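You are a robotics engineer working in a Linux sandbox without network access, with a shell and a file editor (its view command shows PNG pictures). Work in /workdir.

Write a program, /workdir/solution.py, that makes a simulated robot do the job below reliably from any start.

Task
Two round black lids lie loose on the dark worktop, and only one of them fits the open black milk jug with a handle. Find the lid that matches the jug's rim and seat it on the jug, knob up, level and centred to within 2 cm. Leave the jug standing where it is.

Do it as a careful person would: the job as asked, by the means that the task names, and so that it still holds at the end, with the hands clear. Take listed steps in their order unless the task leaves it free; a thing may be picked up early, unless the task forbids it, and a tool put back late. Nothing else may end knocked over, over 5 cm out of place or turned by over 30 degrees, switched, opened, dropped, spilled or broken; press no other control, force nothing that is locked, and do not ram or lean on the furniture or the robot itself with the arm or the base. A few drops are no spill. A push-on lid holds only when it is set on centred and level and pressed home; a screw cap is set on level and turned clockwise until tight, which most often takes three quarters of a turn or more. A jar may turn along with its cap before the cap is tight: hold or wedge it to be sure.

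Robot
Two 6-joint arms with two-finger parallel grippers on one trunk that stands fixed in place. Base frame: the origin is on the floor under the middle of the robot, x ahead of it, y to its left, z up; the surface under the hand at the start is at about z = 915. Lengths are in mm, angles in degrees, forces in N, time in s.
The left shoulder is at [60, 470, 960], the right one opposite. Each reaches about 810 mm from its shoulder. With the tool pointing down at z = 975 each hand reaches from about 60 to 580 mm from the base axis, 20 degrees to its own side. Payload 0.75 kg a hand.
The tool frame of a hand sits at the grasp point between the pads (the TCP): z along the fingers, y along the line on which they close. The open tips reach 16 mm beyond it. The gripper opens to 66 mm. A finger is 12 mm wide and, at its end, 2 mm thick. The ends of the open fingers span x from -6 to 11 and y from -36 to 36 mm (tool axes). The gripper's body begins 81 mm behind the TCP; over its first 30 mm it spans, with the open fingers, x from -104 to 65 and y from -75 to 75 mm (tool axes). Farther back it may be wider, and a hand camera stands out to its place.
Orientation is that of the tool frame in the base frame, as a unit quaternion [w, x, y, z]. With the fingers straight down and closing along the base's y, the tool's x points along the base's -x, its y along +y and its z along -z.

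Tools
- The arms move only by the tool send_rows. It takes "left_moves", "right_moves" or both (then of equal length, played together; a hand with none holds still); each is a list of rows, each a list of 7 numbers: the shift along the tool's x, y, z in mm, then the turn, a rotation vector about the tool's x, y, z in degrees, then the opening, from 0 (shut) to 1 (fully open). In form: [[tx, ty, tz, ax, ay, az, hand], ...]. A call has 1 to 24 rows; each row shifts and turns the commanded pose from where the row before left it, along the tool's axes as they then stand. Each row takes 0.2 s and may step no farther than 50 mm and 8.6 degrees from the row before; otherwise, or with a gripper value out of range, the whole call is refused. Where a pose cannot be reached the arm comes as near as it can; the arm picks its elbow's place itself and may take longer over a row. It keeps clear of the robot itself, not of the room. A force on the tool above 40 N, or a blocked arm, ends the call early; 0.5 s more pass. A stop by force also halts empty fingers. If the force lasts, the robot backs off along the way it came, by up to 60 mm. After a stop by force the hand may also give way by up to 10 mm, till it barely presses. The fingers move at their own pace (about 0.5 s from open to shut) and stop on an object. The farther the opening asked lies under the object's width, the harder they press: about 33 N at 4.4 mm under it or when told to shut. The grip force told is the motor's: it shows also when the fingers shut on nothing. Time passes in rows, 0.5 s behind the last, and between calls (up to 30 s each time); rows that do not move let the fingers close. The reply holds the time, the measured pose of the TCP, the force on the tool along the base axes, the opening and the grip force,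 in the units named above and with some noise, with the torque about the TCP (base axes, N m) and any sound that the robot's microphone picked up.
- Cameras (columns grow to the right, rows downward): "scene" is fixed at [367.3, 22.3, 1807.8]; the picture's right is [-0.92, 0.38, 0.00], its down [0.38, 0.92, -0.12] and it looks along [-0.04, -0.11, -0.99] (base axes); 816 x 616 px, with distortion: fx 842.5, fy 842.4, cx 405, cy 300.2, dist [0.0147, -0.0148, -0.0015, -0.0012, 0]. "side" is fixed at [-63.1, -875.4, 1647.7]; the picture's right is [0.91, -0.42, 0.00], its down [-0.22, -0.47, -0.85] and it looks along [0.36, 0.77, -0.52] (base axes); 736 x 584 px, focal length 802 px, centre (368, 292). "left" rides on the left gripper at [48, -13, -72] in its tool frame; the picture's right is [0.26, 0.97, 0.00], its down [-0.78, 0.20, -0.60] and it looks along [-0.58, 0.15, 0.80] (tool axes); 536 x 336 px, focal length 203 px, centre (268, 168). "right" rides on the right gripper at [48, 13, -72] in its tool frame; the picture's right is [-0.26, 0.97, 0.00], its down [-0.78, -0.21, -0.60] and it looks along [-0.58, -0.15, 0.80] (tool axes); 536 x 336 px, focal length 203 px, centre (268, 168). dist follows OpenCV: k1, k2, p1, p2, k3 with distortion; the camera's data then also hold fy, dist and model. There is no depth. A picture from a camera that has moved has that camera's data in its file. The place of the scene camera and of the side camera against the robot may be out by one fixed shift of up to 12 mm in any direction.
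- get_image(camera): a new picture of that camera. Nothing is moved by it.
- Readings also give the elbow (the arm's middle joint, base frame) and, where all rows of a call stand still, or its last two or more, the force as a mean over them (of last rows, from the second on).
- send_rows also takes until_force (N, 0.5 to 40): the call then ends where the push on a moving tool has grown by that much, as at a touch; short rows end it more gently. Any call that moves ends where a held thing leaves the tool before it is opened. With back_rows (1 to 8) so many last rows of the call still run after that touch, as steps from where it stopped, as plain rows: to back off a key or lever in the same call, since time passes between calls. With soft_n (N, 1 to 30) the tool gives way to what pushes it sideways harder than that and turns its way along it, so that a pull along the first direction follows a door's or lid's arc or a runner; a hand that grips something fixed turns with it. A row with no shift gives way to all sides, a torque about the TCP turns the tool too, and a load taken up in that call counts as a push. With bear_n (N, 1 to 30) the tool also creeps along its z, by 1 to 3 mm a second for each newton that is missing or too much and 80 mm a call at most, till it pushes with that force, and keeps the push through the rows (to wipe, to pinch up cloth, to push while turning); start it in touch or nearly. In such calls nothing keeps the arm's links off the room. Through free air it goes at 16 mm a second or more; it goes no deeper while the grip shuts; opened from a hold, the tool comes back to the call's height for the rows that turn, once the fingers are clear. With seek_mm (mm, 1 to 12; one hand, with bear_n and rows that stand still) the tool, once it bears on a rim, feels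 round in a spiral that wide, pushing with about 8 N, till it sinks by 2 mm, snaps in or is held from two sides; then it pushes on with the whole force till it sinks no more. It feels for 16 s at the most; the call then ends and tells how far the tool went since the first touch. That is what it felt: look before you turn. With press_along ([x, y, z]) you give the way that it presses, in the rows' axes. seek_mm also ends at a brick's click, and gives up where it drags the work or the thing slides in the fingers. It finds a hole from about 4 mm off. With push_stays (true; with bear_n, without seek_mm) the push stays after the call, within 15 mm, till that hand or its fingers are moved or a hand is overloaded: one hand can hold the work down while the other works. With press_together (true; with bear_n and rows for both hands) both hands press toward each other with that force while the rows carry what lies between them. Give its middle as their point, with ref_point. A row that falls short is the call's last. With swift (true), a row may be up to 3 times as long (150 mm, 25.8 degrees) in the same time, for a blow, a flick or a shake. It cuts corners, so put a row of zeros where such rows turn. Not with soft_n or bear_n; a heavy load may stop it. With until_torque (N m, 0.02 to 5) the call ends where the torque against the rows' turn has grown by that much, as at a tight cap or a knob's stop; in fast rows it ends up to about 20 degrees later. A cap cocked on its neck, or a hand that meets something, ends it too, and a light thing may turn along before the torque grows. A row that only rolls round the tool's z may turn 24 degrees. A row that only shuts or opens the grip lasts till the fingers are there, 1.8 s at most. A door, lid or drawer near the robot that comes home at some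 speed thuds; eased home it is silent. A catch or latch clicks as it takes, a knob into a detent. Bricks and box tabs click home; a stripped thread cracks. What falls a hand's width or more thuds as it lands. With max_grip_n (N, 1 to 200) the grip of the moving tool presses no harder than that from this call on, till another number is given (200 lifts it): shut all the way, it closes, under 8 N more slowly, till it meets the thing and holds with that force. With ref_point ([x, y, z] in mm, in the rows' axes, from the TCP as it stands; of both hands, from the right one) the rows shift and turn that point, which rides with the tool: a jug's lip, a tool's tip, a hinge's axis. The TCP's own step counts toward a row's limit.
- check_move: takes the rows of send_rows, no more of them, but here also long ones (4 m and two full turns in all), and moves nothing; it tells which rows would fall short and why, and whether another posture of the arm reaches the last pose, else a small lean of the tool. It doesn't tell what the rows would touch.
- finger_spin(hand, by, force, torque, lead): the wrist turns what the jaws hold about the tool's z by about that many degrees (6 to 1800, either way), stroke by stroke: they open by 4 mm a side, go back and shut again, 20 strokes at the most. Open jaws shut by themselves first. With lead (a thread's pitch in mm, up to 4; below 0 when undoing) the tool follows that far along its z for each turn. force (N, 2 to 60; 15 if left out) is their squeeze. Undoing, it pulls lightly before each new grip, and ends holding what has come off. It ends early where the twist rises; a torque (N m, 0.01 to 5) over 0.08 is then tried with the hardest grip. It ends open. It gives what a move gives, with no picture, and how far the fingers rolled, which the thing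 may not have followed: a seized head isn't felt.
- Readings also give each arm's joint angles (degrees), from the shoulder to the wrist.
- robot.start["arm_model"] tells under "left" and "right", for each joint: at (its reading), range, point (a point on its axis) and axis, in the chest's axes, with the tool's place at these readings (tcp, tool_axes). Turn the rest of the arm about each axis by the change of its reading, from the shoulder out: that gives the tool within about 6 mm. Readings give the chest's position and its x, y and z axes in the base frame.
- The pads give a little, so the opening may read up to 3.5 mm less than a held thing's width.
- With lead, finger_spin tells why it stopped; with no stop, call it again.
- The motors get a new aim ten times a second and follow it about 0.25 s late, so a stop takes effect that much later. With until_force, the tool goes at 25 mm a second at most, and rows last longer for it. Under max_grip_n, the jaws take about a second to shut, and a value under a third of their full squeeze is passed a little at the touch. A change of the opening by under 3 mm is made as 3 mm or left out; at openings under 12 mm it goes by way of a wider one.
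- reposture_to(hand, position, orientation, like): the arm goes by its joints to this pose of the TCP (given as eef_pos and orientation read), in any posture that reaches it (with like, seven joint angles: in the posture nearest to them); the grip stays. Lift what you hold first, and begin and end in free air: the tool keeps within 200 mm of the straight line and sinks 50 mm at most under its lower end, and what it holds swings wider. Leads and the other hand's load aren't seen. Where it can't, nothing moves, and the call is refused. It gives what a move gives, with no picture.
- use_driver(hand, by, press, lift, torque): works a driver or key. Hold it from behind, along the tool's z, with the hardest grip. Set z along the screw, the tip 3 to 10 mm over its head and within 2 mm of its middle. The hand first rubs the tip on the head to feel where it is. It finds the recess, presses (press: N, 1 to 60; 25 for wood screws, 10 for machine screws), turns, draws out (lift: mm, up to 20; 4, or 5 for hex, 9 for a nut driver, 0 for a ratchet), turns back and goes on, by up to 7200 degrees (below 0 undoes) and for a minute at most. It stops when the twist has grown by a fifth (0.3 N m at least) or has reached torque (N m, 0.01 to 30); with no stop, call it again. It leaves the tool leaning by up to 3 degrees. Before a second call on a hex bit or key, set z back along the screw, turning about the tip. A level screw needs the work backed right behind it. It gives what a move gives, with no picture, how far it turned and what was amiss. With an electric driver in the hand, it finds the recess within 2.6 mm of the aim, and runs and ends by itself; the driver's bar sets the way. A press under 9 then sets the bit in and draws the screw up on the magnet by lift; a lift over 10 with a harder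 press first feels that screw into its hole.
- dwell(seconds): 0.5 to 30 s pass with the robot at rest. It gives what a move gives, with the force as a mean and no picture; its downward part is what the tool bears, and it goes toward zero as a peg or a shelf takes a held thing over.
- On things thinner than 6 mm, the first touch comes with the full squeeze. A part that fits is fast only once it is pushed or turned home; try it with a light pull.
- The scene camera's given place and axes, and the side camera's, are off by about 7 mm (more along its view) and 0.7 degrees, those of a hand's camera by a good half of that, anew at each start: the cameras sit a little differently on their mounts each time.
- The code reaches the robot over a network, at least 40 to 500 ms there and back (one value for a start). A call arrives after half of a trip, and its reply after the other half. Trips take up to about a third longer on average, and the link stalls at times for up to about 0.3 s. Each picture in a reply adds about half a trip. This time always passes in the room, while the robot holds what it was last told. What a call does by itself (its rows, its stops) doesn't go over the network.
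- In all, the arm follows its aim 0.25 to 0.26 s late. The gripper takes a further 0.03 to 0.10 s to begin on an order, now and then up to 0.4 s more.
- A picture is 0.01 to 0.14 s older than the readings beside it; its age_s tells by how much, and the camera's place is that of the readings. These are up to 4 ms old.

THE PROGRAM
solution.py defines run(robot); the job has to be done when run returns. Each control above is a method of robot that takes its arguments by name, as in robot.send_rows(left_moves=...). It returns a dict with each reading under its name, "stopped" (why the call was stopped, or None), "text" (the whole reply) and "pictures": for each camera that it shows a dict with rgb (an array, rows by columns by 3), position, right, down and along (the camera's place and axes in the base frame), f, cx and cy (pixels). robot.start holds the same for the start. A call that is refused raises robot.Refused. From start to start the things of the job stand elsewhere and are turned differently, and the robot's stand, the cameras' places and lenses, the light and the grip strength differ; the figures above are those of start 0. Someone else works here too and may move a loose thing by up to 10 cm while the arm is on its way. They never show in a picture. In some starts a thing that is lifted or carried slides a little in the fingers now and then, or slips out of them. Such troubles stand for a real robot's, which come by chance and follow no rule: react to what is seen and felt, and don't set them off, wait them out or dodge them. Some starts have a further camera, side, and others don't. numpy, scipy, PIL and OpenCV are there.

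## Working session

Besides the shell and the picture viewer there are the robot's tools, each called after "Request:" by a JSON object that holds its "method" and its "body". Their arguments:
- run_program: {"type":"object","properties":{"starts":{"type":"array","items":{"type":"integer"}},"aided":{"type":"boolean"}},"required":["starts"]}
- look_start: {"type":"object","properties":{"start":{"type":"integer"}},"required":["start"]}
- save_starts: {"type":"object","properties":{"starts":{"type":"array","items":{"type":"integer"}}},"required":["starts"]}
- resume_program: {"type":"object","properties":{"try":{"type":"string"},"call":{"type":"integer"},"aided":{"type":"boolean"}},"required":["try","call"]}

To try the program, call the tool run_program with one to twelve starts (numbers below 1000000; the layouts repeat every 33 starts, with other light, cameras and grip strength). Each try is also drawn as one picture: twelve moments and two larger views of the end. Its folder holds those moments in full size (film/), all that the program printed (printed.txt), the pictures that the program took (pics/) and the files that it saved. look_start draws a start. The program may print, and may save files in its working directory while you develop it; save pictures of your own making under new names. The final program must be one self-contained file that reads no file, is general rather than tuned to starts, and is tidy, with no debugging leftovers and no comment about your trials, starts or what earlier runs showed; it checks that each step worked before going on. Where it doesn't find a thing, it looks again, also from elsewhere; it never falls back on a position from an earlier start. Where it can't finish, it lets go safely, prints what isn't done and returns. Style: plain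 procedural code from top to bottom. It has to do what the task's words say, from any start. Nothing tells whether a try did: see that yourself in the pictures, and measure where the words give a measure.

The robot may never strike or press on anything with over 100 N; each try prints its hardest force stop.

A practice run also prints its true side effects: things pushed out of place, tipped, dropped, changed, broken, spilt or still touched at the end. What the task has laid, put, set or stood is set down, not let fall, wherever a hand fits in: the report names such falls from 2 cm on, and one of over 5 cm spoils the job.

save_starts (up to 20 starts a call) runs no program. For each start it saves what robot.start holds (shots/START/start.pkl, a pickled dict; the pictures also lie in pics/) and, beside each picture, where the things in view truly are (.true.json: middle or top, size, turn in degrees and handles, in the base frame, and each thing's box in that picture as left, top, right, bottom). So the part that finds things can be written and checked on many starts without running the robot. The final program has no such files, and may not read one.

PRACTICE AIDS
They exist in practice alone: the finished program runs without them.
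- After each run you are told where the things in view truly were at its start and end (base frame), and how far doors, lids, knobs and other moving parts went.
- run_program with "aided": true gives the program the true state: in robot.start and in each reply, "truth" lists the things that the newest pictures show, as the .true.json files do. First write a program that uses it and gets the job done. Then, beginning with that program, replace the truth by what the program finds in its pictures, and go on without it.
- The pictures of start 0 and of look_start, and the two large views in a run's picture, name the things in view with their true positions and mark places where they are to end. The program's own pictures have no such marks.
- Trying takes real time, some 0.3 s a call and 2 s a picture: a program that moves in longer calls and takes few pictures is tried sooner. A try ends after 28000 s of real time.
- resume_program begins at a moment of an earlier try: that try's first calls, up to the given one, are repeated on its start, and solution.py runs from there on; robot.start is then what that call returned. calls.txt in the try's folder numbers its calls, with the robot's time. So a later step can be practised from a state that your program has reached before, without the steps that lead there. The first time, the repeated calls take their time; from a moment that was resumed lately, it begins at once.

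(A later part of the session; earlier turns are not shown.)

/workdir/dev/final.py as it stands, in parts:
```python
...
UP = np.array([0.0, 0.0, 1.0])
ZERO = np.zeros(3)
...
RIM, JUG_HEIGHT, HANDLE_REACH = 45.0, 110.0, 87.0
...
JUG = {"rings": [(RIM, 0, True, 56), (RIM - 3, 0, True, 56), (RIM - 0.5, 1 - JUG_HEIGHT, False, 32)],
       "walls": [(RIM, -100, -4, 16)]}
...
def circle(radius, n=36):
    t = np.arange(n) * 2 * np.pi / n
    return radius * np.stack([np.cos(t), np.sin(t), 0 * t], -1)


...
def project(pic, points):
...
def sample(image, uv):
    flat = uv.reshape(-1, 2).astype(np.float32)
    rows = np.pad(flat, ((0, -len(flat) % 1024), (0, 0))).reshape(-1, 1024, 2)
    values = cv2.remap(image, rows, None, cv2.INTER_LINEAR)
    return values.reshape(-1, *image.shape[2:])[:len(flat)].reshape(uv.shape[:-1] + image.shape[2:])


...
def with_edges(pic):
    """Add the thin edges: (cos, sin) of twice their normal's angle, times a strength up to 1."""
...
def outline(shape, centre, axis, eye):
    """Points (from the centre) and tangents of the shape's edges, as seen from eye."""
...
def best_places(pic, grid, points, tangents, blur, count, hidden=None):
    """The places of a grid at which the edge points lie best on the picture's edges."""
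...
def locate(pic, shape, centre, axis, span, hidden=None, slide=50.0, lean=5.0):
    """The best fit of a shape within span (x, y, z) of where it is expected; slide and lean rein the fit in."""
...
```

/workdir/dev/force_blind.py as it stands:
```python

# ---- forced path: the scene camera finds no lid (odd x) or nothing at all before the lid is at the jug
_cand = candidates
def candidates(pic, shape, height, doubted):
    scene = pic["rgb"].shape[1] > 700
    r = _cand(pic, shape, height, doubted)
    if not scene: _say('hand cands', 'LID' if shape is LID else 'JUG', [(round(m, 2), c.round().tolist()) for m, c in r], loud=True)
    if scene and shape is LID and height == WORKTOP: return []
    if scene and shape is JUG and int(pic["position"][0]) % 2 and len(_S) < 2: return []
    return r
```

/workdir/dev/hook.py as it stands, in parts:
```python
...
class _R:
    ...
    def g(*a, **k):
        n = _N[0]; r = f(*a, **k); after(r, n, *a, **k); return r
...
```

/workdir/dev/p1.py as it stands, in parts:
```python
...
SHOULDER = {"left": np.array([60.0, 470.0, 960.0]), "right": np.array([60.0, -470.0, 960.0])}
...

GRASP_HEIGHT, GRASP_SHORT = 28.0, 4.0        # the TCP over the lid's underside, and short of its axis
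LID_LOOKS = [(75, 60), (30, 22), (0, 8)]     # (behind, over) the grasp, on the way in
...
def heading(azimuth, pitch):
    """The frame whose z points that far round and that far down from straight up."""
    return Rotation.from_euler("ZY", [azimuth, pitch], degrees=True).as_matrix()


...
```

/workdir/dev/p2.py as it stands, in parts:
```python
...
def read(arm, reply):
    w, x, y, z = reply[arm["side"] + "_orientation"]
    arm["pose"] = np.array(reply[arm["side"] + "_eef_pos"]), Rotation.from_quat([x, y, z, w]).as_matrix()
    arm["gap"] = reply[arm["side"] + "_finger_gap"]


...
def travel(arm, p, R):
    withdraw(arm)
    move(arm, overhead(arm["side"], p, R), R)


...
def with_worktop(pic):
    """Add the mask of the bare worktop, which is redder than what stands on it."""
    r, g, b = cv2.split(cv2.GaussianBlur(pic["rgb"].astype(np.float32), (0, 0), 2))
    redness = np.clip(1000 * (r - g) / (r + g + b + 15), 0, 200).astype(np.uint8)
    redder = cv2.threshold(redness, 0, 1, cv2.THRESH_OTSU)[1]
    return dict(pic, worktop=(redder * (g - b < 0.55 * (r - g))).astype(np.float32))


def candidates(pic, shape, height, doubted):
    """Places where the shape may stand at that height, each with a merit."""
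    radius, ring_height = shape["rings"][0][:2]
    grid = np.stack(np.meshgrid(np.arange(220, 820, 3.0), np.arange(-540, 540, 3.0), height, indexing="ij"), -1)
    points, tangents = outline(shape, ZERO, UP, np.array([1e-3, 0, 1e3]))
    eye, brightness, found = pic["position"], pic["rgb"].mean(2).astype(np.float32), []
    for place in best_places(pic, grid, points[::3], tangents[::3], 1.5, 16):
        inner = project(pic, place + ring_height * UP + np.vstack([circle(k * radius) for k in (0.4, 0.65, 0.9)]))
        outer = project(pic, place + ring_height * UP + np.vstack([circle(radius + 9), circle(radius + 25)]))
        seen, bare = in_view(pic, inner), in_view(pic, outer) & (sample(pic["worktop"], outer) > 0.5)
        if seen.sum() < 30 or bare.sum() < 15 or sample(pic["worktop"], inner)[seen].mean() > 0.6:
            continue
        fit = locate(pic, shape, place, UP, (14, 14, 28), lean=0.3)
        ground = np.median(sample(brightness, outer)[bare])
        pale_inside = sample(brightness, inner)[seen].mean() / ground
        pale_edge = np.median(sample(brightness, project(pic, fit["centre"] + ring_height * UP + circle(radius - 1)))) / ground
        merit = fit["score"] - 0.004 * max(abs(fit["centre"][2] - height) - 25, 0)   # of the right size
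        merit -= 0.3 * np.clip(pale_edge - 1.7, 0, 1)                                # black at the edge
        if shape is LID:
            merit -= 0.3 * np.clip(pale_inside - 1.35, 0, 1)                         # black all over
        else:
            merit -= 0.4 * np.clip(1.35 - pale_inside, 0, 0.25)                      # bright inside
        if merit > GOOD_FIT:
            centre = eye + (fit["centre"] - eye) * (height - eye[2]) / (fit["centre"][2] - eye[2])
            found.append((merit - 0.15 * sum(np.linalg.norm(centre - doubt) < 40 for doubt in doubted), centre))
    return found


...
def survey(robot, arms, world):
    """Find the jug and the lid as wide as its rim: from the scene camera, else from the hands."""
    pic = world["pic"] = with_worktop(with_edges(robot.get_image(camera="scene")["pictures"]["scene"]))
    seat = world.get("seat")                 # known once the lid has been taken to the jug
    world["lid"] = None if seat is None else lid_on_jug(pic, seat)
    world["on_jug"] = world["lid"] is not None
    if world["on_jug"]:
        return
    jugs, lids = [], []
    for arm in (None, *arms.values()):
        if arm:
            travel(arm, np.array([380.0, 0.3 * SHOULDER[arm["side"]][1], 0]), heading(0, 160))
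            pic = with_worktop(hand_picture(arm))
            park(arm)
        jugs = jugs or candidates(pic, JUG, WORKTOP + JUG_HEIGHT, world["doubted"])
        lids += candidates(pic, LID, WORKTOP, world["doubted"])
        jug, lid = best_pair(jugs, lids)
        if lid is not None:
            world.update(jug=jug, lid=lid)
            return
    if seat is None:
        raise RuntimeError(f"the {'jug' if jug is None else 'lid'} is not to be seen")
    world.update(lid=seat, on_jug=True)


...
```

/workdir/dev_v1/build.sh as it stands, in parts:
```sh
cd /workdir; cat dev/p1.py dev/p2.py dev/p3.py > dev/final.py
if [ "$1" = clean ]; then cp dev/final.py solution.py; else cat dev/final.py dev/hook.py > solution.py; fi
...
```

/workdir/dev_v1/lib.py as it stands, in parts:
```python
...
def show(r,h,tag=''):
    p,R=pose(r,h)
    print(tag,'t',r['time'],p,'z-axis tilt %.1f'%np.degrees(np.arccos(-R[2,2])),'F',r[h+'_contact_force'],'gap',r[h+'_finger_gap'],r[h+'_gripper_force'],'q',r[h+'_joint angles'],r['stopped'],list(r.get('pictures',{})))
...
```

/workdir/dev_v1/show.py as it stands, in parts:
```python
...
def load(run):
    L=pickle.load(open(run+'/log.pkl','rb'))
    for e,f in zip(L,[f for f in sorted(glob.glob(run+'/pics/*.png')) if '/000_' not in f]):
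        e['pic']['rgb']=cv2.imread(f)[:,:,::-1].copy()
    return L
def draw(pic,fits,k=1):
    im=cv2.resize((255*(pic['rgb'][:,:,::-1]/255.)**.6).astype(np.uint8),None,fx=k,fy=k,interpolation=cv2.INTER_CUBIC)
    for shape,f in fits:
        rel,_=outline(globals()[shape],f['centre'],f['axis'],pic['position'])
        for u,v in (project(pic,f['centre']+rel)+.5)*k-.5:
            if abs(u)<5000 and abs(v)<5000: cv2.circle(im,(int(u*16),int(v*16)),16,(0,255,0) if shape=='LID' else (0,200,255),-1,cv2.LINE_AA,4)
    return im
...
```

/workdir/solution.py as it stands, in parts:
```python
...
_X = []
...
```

View /tmp/a.png

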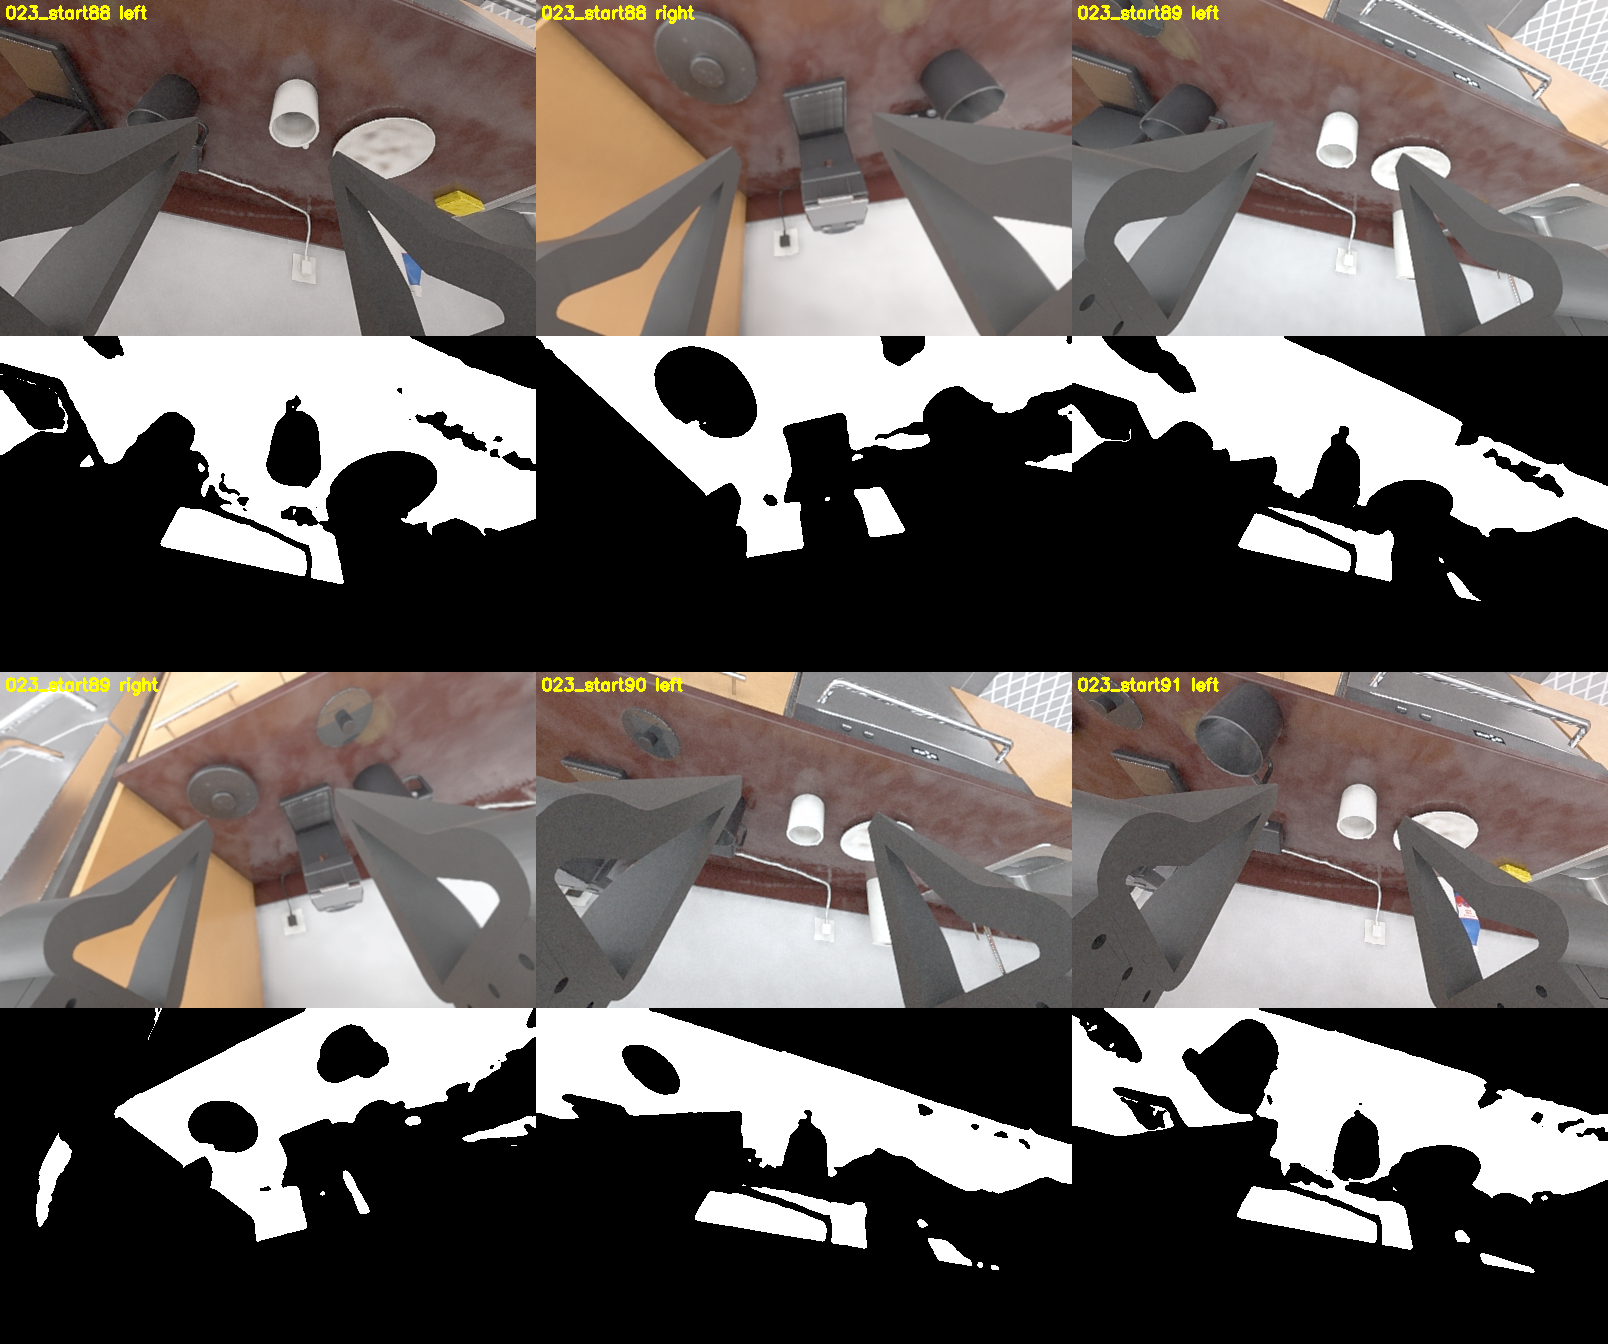

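```bash
cd /workdir; python3 - <<'EOF'
def sub(f,a,b):
    s=open(f).read(); assert s.count(a)==1,(f,a,s.count(a)); open(f,'w').write(s.replace(a,b))
sub('dev/p2.py','''    for arm in (None, *arms.values()):
        if arm:
            travel(arm, np.array([380.0, 0.3 * SHOULDER[arm["side"]][1], 0]), heading(0, 160))
''','''    for arm, pitch in [(None, None)] + [(arm, pitch) for pitch in SEARCH_PITCHES for arm in arms.values()]:
        if arm:
            inward = -np.sign(SHOULDER[arm["side"]][1])
            travel(arm, np.array([400.0, -130 * inward, 0]), heading(45 * inward, pitch))
''')
sub('dev/p1.py','''GRASP_HEIGHT, GRASP_SHORT''','''SEARCH_PITCHES = (143, 130, 160)             # of a hand that looks over the worktop
GRASP_HEIGHT, GRASP_SHORT''')
s=open('dev/force_blind.py').read().replace("(round(m, 2), c","(float(round(m, 2)), c").replace("and int(pic[\"position\"][0]) % 2 ","")
s+='''
_survey = survey
def survey(*a):
    _X.append(0)
    if sum(x == 0 for x in _X if isinstance(x, int)) > 4: raise RuntimeError("x")
    return _survey(*a)
'''
open('dev/force_blind.py','w').write(s)
EOF
sh dev/build.sh; cat dev/force_blind.py >> solution.py
```

```text
822 dev/final.py
```

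Request:
{"method": "run_program", "body": {"starts": [88,89,92,93], "aided": true}}

```text
start 88: the program ran to its end; ended at 219 s after 101 calls; force stops 0; side effects: none; picture: runs/024_start88/film.png
truly, at the start (base frame, mm): frother lid middle [320.0, -84.0, 932.0], turned -2.0 degrees; frother jug middle [541.0, 72.0, 970.0], turned 62.0 degrees; capsule lid middle [578.0, -200.0, 1147.0], turned to -0.0 degrees (shut 0.0, open 100.0); used mug middle [473.0, 291.0, 961.0], turned 40.0 degrees; frother whisk middle [531.0, 54.0, 929.0], turned to 0.0 degrees (shut 0.0, open 360.0); blender lid middle [410.0, -360.0, 934.0], turned 0.0 degrees; dishwasher rinse button middle [298.0, 310.0, 830.0], slid to -0.0 (shut 0.0, open 2.0); frother button middle [623.0, 55.0, 935.0], slid to -0.0 (shut 0.0, open 2.0); short coffee button middle [680.0, -174.0, 1142.0], slid to -0.0 (shut 0.0, open 2.0); capsule coffee machine middle [658.0, -200.0, 1027.0], turned -90.0 degrees; long coffee button middle [680.0, -226.0, 1142.0], slid to -0.0 (shut 0.0, open 2.0)
truly, at the end (base frame, mm): frother lid middle [530.0, 53.0, 1036.0], turned 21.0 degrees; frother jug middle [541.0, 72.0, 970.0], turned 62.0 degrees; blender lid middle [410.0, -360.0, 934.0], turned 0.0 degrees; used mug middle [473.0, 291.0, 961.0], turned 40.0 degrees
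truly, parts that move: capsule lid turns from 0 (shut) to 100 (open) degrees: -0 at the start, -0 to -0 on the way, -0 at the end; frother whisk turns from 0 (shut) to 360 (open) degrees: 0 at the start, 0 to 0 on the way, 0 at the end; dishwasher rinse button slides from 0 (shut) to 2 (open) mm: -0 at the start, -0 to -0 on the way, -0 at the end; frother button slides from 0 (shut) to 2 (open) mm: -0 at the start, -0 to -0 on the way, -0 at the end; short coffee button slides from 0 (shut) to 2 (open) mm: -0 at the start, -0 to -0 on the way, -0 at the end; long coffee button slides from 0 (shut) to 2 (open) mm: -0 at the start, -0 to -0 on the way, -0 at the end; pot cupboard left door turns from 0 (shut) to 88 (open) degrees: 0 at the start, 0 to 0 on the way, 0 at the end
hand cands JUG [(0.36, [541.0, 63.0, 1025.0])]
hand cands LID []
hand cands LID []
hand cands LID []
hand cands LID []
hand cands LID [(0.49, [332.0, -53.0, 915.0])]
plan left t 55 cost 0.3  az -51 el 84 -> az -21 el 64
Looking again, as the lid is not where it was seen.
hand cands LID []
hand cands LID []
hand cands LID []
hand cands LID []
hand cands LID [(0.54, [393.0, -28.0, 915.0]), (0.35, [653.0, -14.0, 915.0])]
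plan left t 55 cost 0.2  az -45 el 83 -> az -22 el 66
lined up 9 calls h 10.2 miss [-0.4 -0.8] tilt 1.1 0.43 0.60 slid -3 vs sighted [-0.   0.3  0.1] 0.55
depth 95 1.7 tilt 2.5 (1038.0, 2)
depth 97 4.7 tilt 0.3 (1036.0, 0)
The lid is seated on the jug.
time 218.6 calls 101 pics 27 stops 0

start 89: the program ran to its end; ended at 230 s after 78 calls; force stops 0; side effects: none; picture: runs/024_start89/film.png
truly, at the start (base frame, mm): frother lid middle [463.0, -99.0, 932.0], turned 58.0 degrees; frother jug middle [635.0, -21.0, 970.0], turned 92.0 degrees; blender lid middle [510.0, -360.0, 934.0], turned 0.0 degrees; capsule lid middle [678.0, -200.0, 1147.0], turned to -0.0 degrees (shut 0.0, open 100.0); used mug middle [573.0, 291.0, 961.0], turned 40.0 degrees; dishwasher rinse button middle [398.0, 310.0, 830.0], slid to -0.0 (shut 0.0, open 2.0); frother whisk middle [636.0, -42.0, 929.0], turned to 0.0 degrees (shut 0.0, open 360.0); dishwasher wash button middle [398.0, 360.0, 830.0], slid to -0.0 (shut 0.0, open 2.0)
truly, at the end (base frame, mm): frother lid middle [463.0, -99.0, 932.0], turned 58.0 degrees; frother jug middle [635.0, -21.0, 970.0], turned 92.0 degrees; blender lid middle [510.0, -360.0, 934.0], turned 0.0 degrees
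truly, parts that move: capsule lid turns from 0 (shut) to 100 (open) degrees: -0 at the start, -0 to -0 on the way, -0 at the end; dishwasher rinse button slides from 0 (shut) to 2 (open) mm: -0 at the start, -0 to -0 on the way, -0 at the end; frother whisk turns from 0 (shut) to 360 (open) degrees: 0 at the start, 0 to 0 on the way, 0 at the end; dishwasher wash button slides from 0 (shut) to 2 (open) mm: -0 at the start, -0 to -0 on the way, -0 at the end; frother button slides from 0 (shut) to 2 (open) mm: -0 at the start, -0 to -0 on the way, -0 at the end; short coffee button slides from 0 (shut) to 2 (open) mm: -0 at the start, -0 to -0 on the way, -0 at the end; long coffee button slides from 0 (shut) to 2 (open) mm: -0 at the start, -0 to -0 on the way, -0 at the end
hand cands JUG []
hand cands LID [(0.52, [458.0, -94.0, 915.0])]
hand cands JUG []
hand cands LID []
hand cands JUG [(0.33, [438.0, -162.0, 1025.0])]
hand cands LID []
hand cands LID []
hand cands LID [(0.4, [443.0, -106.0, 915.0])]
hand cands LID [(0.58, [456.0, -91.0, 915.0])]
Looking again, as the lid is not to be seen.
hand cands JUG []
hand cands LID [(0.51, [457.0, -92.0, 915.0])]
hand cands JUG []
hand cands LID []
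hand cands JUG [(0.38, [438.0, -165.0, 1025.0]), (0.38, [438.0, -165.0, 1025.0])]
hand cands LID []
hand cands LID []
hand cands LID [(0.37, [444.0, -107.0, 915.0])]
hand cands LID [(0.54, [455.0, -91.0, 915.0])]
Looking again, as the lid is not to be seen.
hand cands JUG []
hand cands LID [(0.56, [458.0, -92.0, 915.0])]
hand cands JUG []
hand cands LID []
hand cands JUG []
hand cands LID []
hand cands JUG []
hand cands LID []
hand cands JUG []
hand cands LID [(0.38, [443.0, -106.0, 915.0])]
hand cands JUG []
hand cands LID [(0.56, [455.0, -92.0, 915.0])]
Looking again, as the jug is not to be seen.
hand cands JUG []
hand cands LID [(0.52, [458.0, -94.0, 915.0])]
hand cands JUG []
hand cands LID []
hand cands JUG []
hand cands LID []
hand cands JUG []
hand cands LID []
hand cands JUG []
hand cands LID [(0.42, [443.0, -106.0, 915.0]), (0.34, [622.0, -65.0, 915.0])]
hand cands JUG []
hand cands LID [(0.61, [455.0, -92.0, 915.0])]
Looking again, as the jug is not to be seen.
Looking again, as x.
Looking again, as x.
Looking again, as x.
Looking again, as x.
Looking again, as x.
Looking again, as x.
Not done: the lid is not seated on the jug.
time 230.0 calls 78 pics 28 stops 0

start 92: the program ran to its end; ended at 101 s after 56 calls; force stops 0; side effects: none; picture: runs/024_start92/film.png
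truly, at the start (base frame, mm): frother lid middle [462.0, -132.0, 932.0], turned 72.0 degrees; frother jug middle [510.0, 61.0, 970.0], turned 118.0 degrees; dishwasher wash button middle [398.0, 360.0, 830.0], slid to -0.0 (shut 0.0, open 2.0); frother whisk middle [520.0, 43.0, 929.0], turned to 0.0 degrees (shut 0.0, open 360.0); dishwasher rinse button middle [398.0, 310.0, 830.0], slid to -0.0 (shut 0.0, open 2.0); used mug middle [573.0, 291.0, 961.0], turned 40.0 degrees; used plate middle [620.0, 500.0, 927.0], turned 40.0 degrees; blender lid middle [510.0, -360.0, 934.0], turned 0.0 degrees; capsule lid middle [678.0, -200.0, 1147.0], turned to -0.0 degrees (shut 0.0, open 100.0)
truly, at the end (base frame, mm): frother lid middle [521.0, 44.0, 1036.0], turned 114.0 degrees; frother jug middle [510.0, 61.0, 970.0], turned 118.0 degrees; blender lid middle [510.0, -360.0, 934.0], turned 0.0 degrees
truly, parts that move: dishwasher wash button slides from 0 (shut) to 2 (open) mm: -0 at the start, -0 to -0 on the way, -0 at the end; frother whisk turns from 0 (shut) to 360 (open) degrees: 0 at the start, 0 to 0 on the way, -0 at the end; dishwasher rinse button slides from 0 (shut) to 2 (open) mm: -0 at the start, -0 to -0 on the way, -0 at the end; capsule lid turns from 0 (shut) to 100 (open) degrees: -0 at the start, -0 to -0 on the way, -0 at the end; frother button slides from 0 (shut) to 2 (open) mm: -0 at the start, -0 to -0 on the way, -0 at the end; pot cupboard left door turns from 0 (shut) to 88 (open) degrees: 0 at the start, 0 to 0 on the way, 0 at the end
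hand cands JUG [(0.45, [532.0, 24.0, 1025.0])]
hand cands LID [(0.51, [477.0, -163.0, 915.0])]
plan right t 55 cost 1.0  az -3 el 92 -> az 38 el 45
lined up 8 calls h 10.9 miss [ 0.6 -0.6] tilt 0.7 0.33 0.43 slid 0 vs sighted [-0.7  0.4 -0.1] 0.47
depth 50 4.3 tilt 0.4 (1037.0, 1)
depth 52 5.0 tilt 0.2 (1036.0, 0)
The lid is seated on the jug.
time 100.7 calls 56 pics 13 stops 0

start 93: the program ran to its end; ended at 160 s after 79 calls; force stops 0; side effects: none; picture: runs/024_start93/film.png
truly, at the start (base frame, mm): frother lid middle [477.0, -212.0, 932.0], turned 117.0 degrees; frother jug middle [448.0, 60.0, 970.0], turned -66.0 degrees; blender lid middle [510.0, -360.0, 934.0], turned 0.0 degrees; dishwasher wash button middle [398.0, 360.0, 830.0], slid to -0.0 (shut 0.0, open 2.0); frother whisk middle [439.0, 79.0, 929.0], turned to 0.0 degrees (shut 0.0, open 360.0); capsule lid middle [678.0, -200.0, 1147.0], turned to -0.0 degrees (shut 0.0, open 100.0); dishwasher rinse button middle [398.0, 310.0, 830.0], slid to -0.0 (shut 0.0, open 2.0); used mug middle [573.0, 291.0, 961.0], turned 40.0 degrees; used plate middle [620.0, 500.0, 927.0], turned 40.0 degrees
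truly, at the end (base frame, mm): frother lid middle [440.0, 80.0, 1036.0], turned 155.0 degrees; frother jug middle [448.0, 60.0, 970.0], turned -66.0 degrees; blender lid middle [510.0, -360.0, 934.0], turned 0.0 degrees
truly, parts that move: dishwasher wash button slides from 0 (shut) to 2 (open) mm: -0 at the start, -0 to -0 on the way, -0 at the end; frother whisk turns from 0 (shut) to 360 (open) degrees: 0 at the start, 0 to 0 on the way, 0 at the end; capsule lid turns from 0 (shut) to 100 (open) degrees: -0 at the start, -0 to -0 on the way, -0 at the end; dishwasher rinse button slides from 0 (shut) to 2 (open) mm: -0 at the start, -0 to -0 on the way, -0 at the end; frother button slides from 0 (shut) to 2 (open) mm: -0 at the start, -0 to -0 on the way, -0 at the end; short coffee button slides from 0 (shut) to 2 (open) mm: -0 at the start, -0 to -0 on the way, -0 at the end; long coffee button slides from 0 (shut) to 2 (open) mm: -0 at the start, -0 to -0 on the way, -0 at the end; pot cupboard left door turns from 0 (shut) to 88 (open) degrees: 0 at the start, 0 to 0 on the way, 0 at the end
hand cands JUG [(0.42, [446.0, 89.0, 1025.0])]
hand cands LID [(0.5, [486.0, -179.0, 915.0])]
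plan right t 55 cost 0.7  az 1 el 101 -> az 53 el 52
Looking again, as the lid is not where it was seen.
hand cands LID [(0.55, [506.0, -93.0, 915.0])]
plan right t 55 cost 0.1  az 22 el 91 -> az 54 el 54
lined up 6 calls h 10.2 miss [ 0.8 -0. ] tilt 0.2 0.38 0.00 slid -14 vs sighted [0. 0. 0.] 0.54
depth 73 4.6 tilt 0.1 (1036.0, 0)
depth 75 4.9 tilt 0.7 (1036.0, 0)
The lid is seated on the jug.
time 159.9 calls 79 pics 19 stops 0
```

```bash
cd /workdir; cat > dev/t_hs2.py <<'EOF'
exec(open('/workdir/dev/show.py').read().split("if __name__")[0]); exec(open('/workdir/dev/p2.py').read())
np.set_printoptions(precision=1, suppress=True, linewidth=200)
ims=[]
for e in [e for e in load('runs/024_start89') if e['cam']!='scene'][:6]:
    pic=with_worktop(with_edges(e['pic']))
    f=locate(pic,JUG,np.array([636,-42,1025.]),UP,(40,40,28),lean=0.3); g=locate(pic,JUG,f['centre'],UP,(14,14,28),lean=3)
    print(e['cam'],f['centre'],round(f['score'],2),round(g['score'],2))
    ims.append(draw(pic,[('JUG',f)],1))
cv2.imwrite('/tmp/a.png',np.vstack([np.hstack(ims[:3]),np.hstack(ims[3:6])]))
EOF
python3 dev/t_hs2.py
```

```text
left [ 638.6  -62.9 1034.6] 0.43 0.49
right [ 646.7  -20.6 1023.3] 0.45 0.54
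left [ 643.   -52.1 1037.9] 0.38 0.49
right [ 649.3  -31.  1029.9] 0.42 0.54
left [ 626.2  -74.  1032.9] 0.41 0.46
right [ 634.5   -2.7 1016. ] 0.56 0.56
```

View /tmp/a.png

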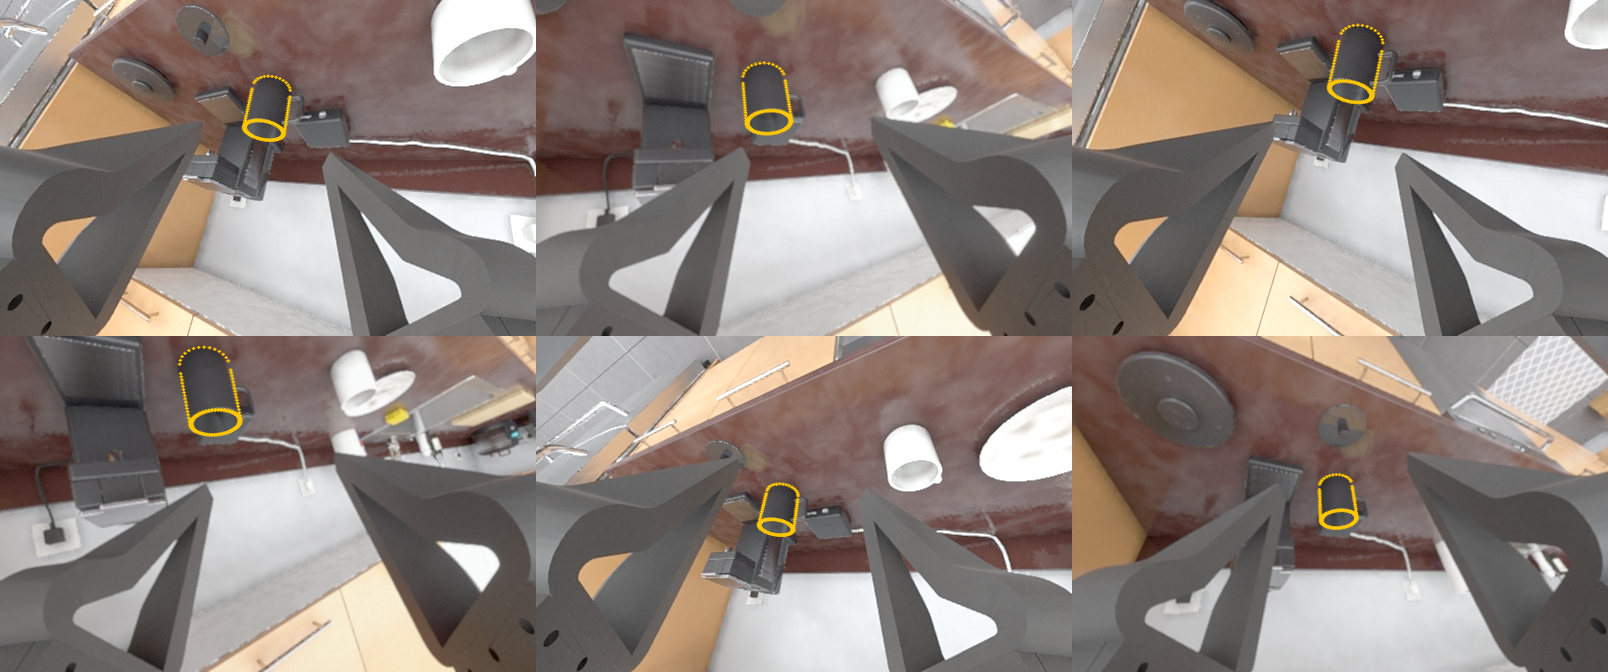

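```bash
cd /workdir; cat > dev/t_hs3.py <<'EOF'
exec(open('/workdir/dev/show.py').read().split("if __name__")[0]); src=open('/workdir/dev/p2.py').read()
np.set_printoptions(precision=1, suppress=True, linewidth=200)
old='outline(shape, ZERO, UP, np.array([1e-3, 0, 1e3]))'
V={'now':src,
   'eye':src.replace(old,'outline(shape, ZERO, UP, -1e3 * pic["along"])'),
   'eye+lean':src.replace(old,'outline(shape, ZERO, UP, -1e3 * pic["along"])').replace('lean=0.3','lean=2.0'),
   'lean':src.replace('lean=0.3','lean=2.0')}
for name,s in V.items():
    exec(s); print(name)
    for run,k in (('024_start89',6),('024_start88',5),('024_start92',1),('024_start93',1)):
        row=[]
        for e in [e for e in load('runs/'+run) if e['cam']!='scene'][:k]:
            pic=with_worktop(with_edges(e['pic'])); t=e['truth'].get('frother jug')
            c=candidates(pic,JUG,1025.,[])
            good=[m for m,p in c if t and np.linalg.norm(p[:2]-t['centre'][:2])<75]; bad=[m for m,p in c if not(t and np.linalg.norm(p[:2]-t['centre'][:2])<75)]
            row.append(f"{max(good,default=0):.2f}/{max(bad,default=0):.2f}")
        print('  ',run,*row)
EOF
python3 dev/t_hs3.py
```

```text
now
   024_start89 0.00/0.00 0.00/0.00 0.00/0.33 0.00/0.00 0.00/0.00 0.00/0.00
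   024_start88 0.36/0.00 0.46/0.00 0.38/0.00 0.40/0.00 0.38/0.00
   024_start92 0.45/0.00
   024_start93 0.42/0.00
eye
   024_start89 0.00/0.00 0.00/0.00 0.00/0.33 0.00/0.00 0.00/0.00 0.00/0.00
   024_start88 0.36/0.00 0.46/0.00 0.38/0.00 0.40/0.00 0.38/0.00
   024_start92 0.45/0.00
   024_start93 0.42/0.00
eye+lean
   024_start89 0.00/0.00 0.00/0.00 0.00/0.37 0.00/0.00 0.00/0.00 0.00/0.00
   024_start88 0.44/0.00 0.50/0.00 0.46/0.00 0.48/0.00 0.44/0.00
   024_start92 0.51/0.43
   024_start93 0.41/0.00
lean
   024_start89 0.00/0.00 0.00/0.00 0.00/0.37 0.00/0.00 0.00/0.00 0.00/0.00
   024_start88 0.44/0.00 0.50/0.00 0.46/0.00 0.48/0.37 0.44/0.00
   024_start92 0.51/0.00
   024_start93 0.41/0.00
```

```bash
cd /workdir; cat > dev/t_hs4.py <<'EOF'
exec(open('/workdir/dev/show.py').read().split("if __name__")[0]); exec(open('/workdir/dev/p2.py').read())
for e in [e for e in load('runs/024_start89') if e['cam']!='scene'][:6]:
    pic=with_worktop(with_edges(e['pic']))
    c=locate(pic,JUG,np.array([636,-42,1025.]),UP,(40,40,28),lean=0.3)['centre']; eye=pic['position']; c=eye+(c-eye)*(1025-eye[2])/(c[2]-eye[2])
    grid = np.stack(np.meshgrid(np.arange(220, 820, 3.0), np.arange(-540, 540, 3.0), 1025., indexing="ij"), -1)
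    points, tangents = outline(JUG, ZERO, UP, np.array([1e-3, 0, 1e3]))
    P=best_places(pic, grid, points[::3], tangents[::3], 1.5, 300); d=np.linalg.norm(P-c,axis=1)
    outer = project(pic, c + np.vstack([circle(RIM + 9), circle(RIM + 25)]))
    print(e['cam'],'rank',np.flatnonzero(d<15)[:2],'bare',int((sample(pic['worktop'],outer)>.5).sum()))
EOF
python3 dev/t_hs4.py
```

```text
left rank [0] bare 8
right rank [0] bare 5
left rank [3] bare 9
right rank [0] bare 8
left rank [0] bare 10
right rank [0] bare 5
```

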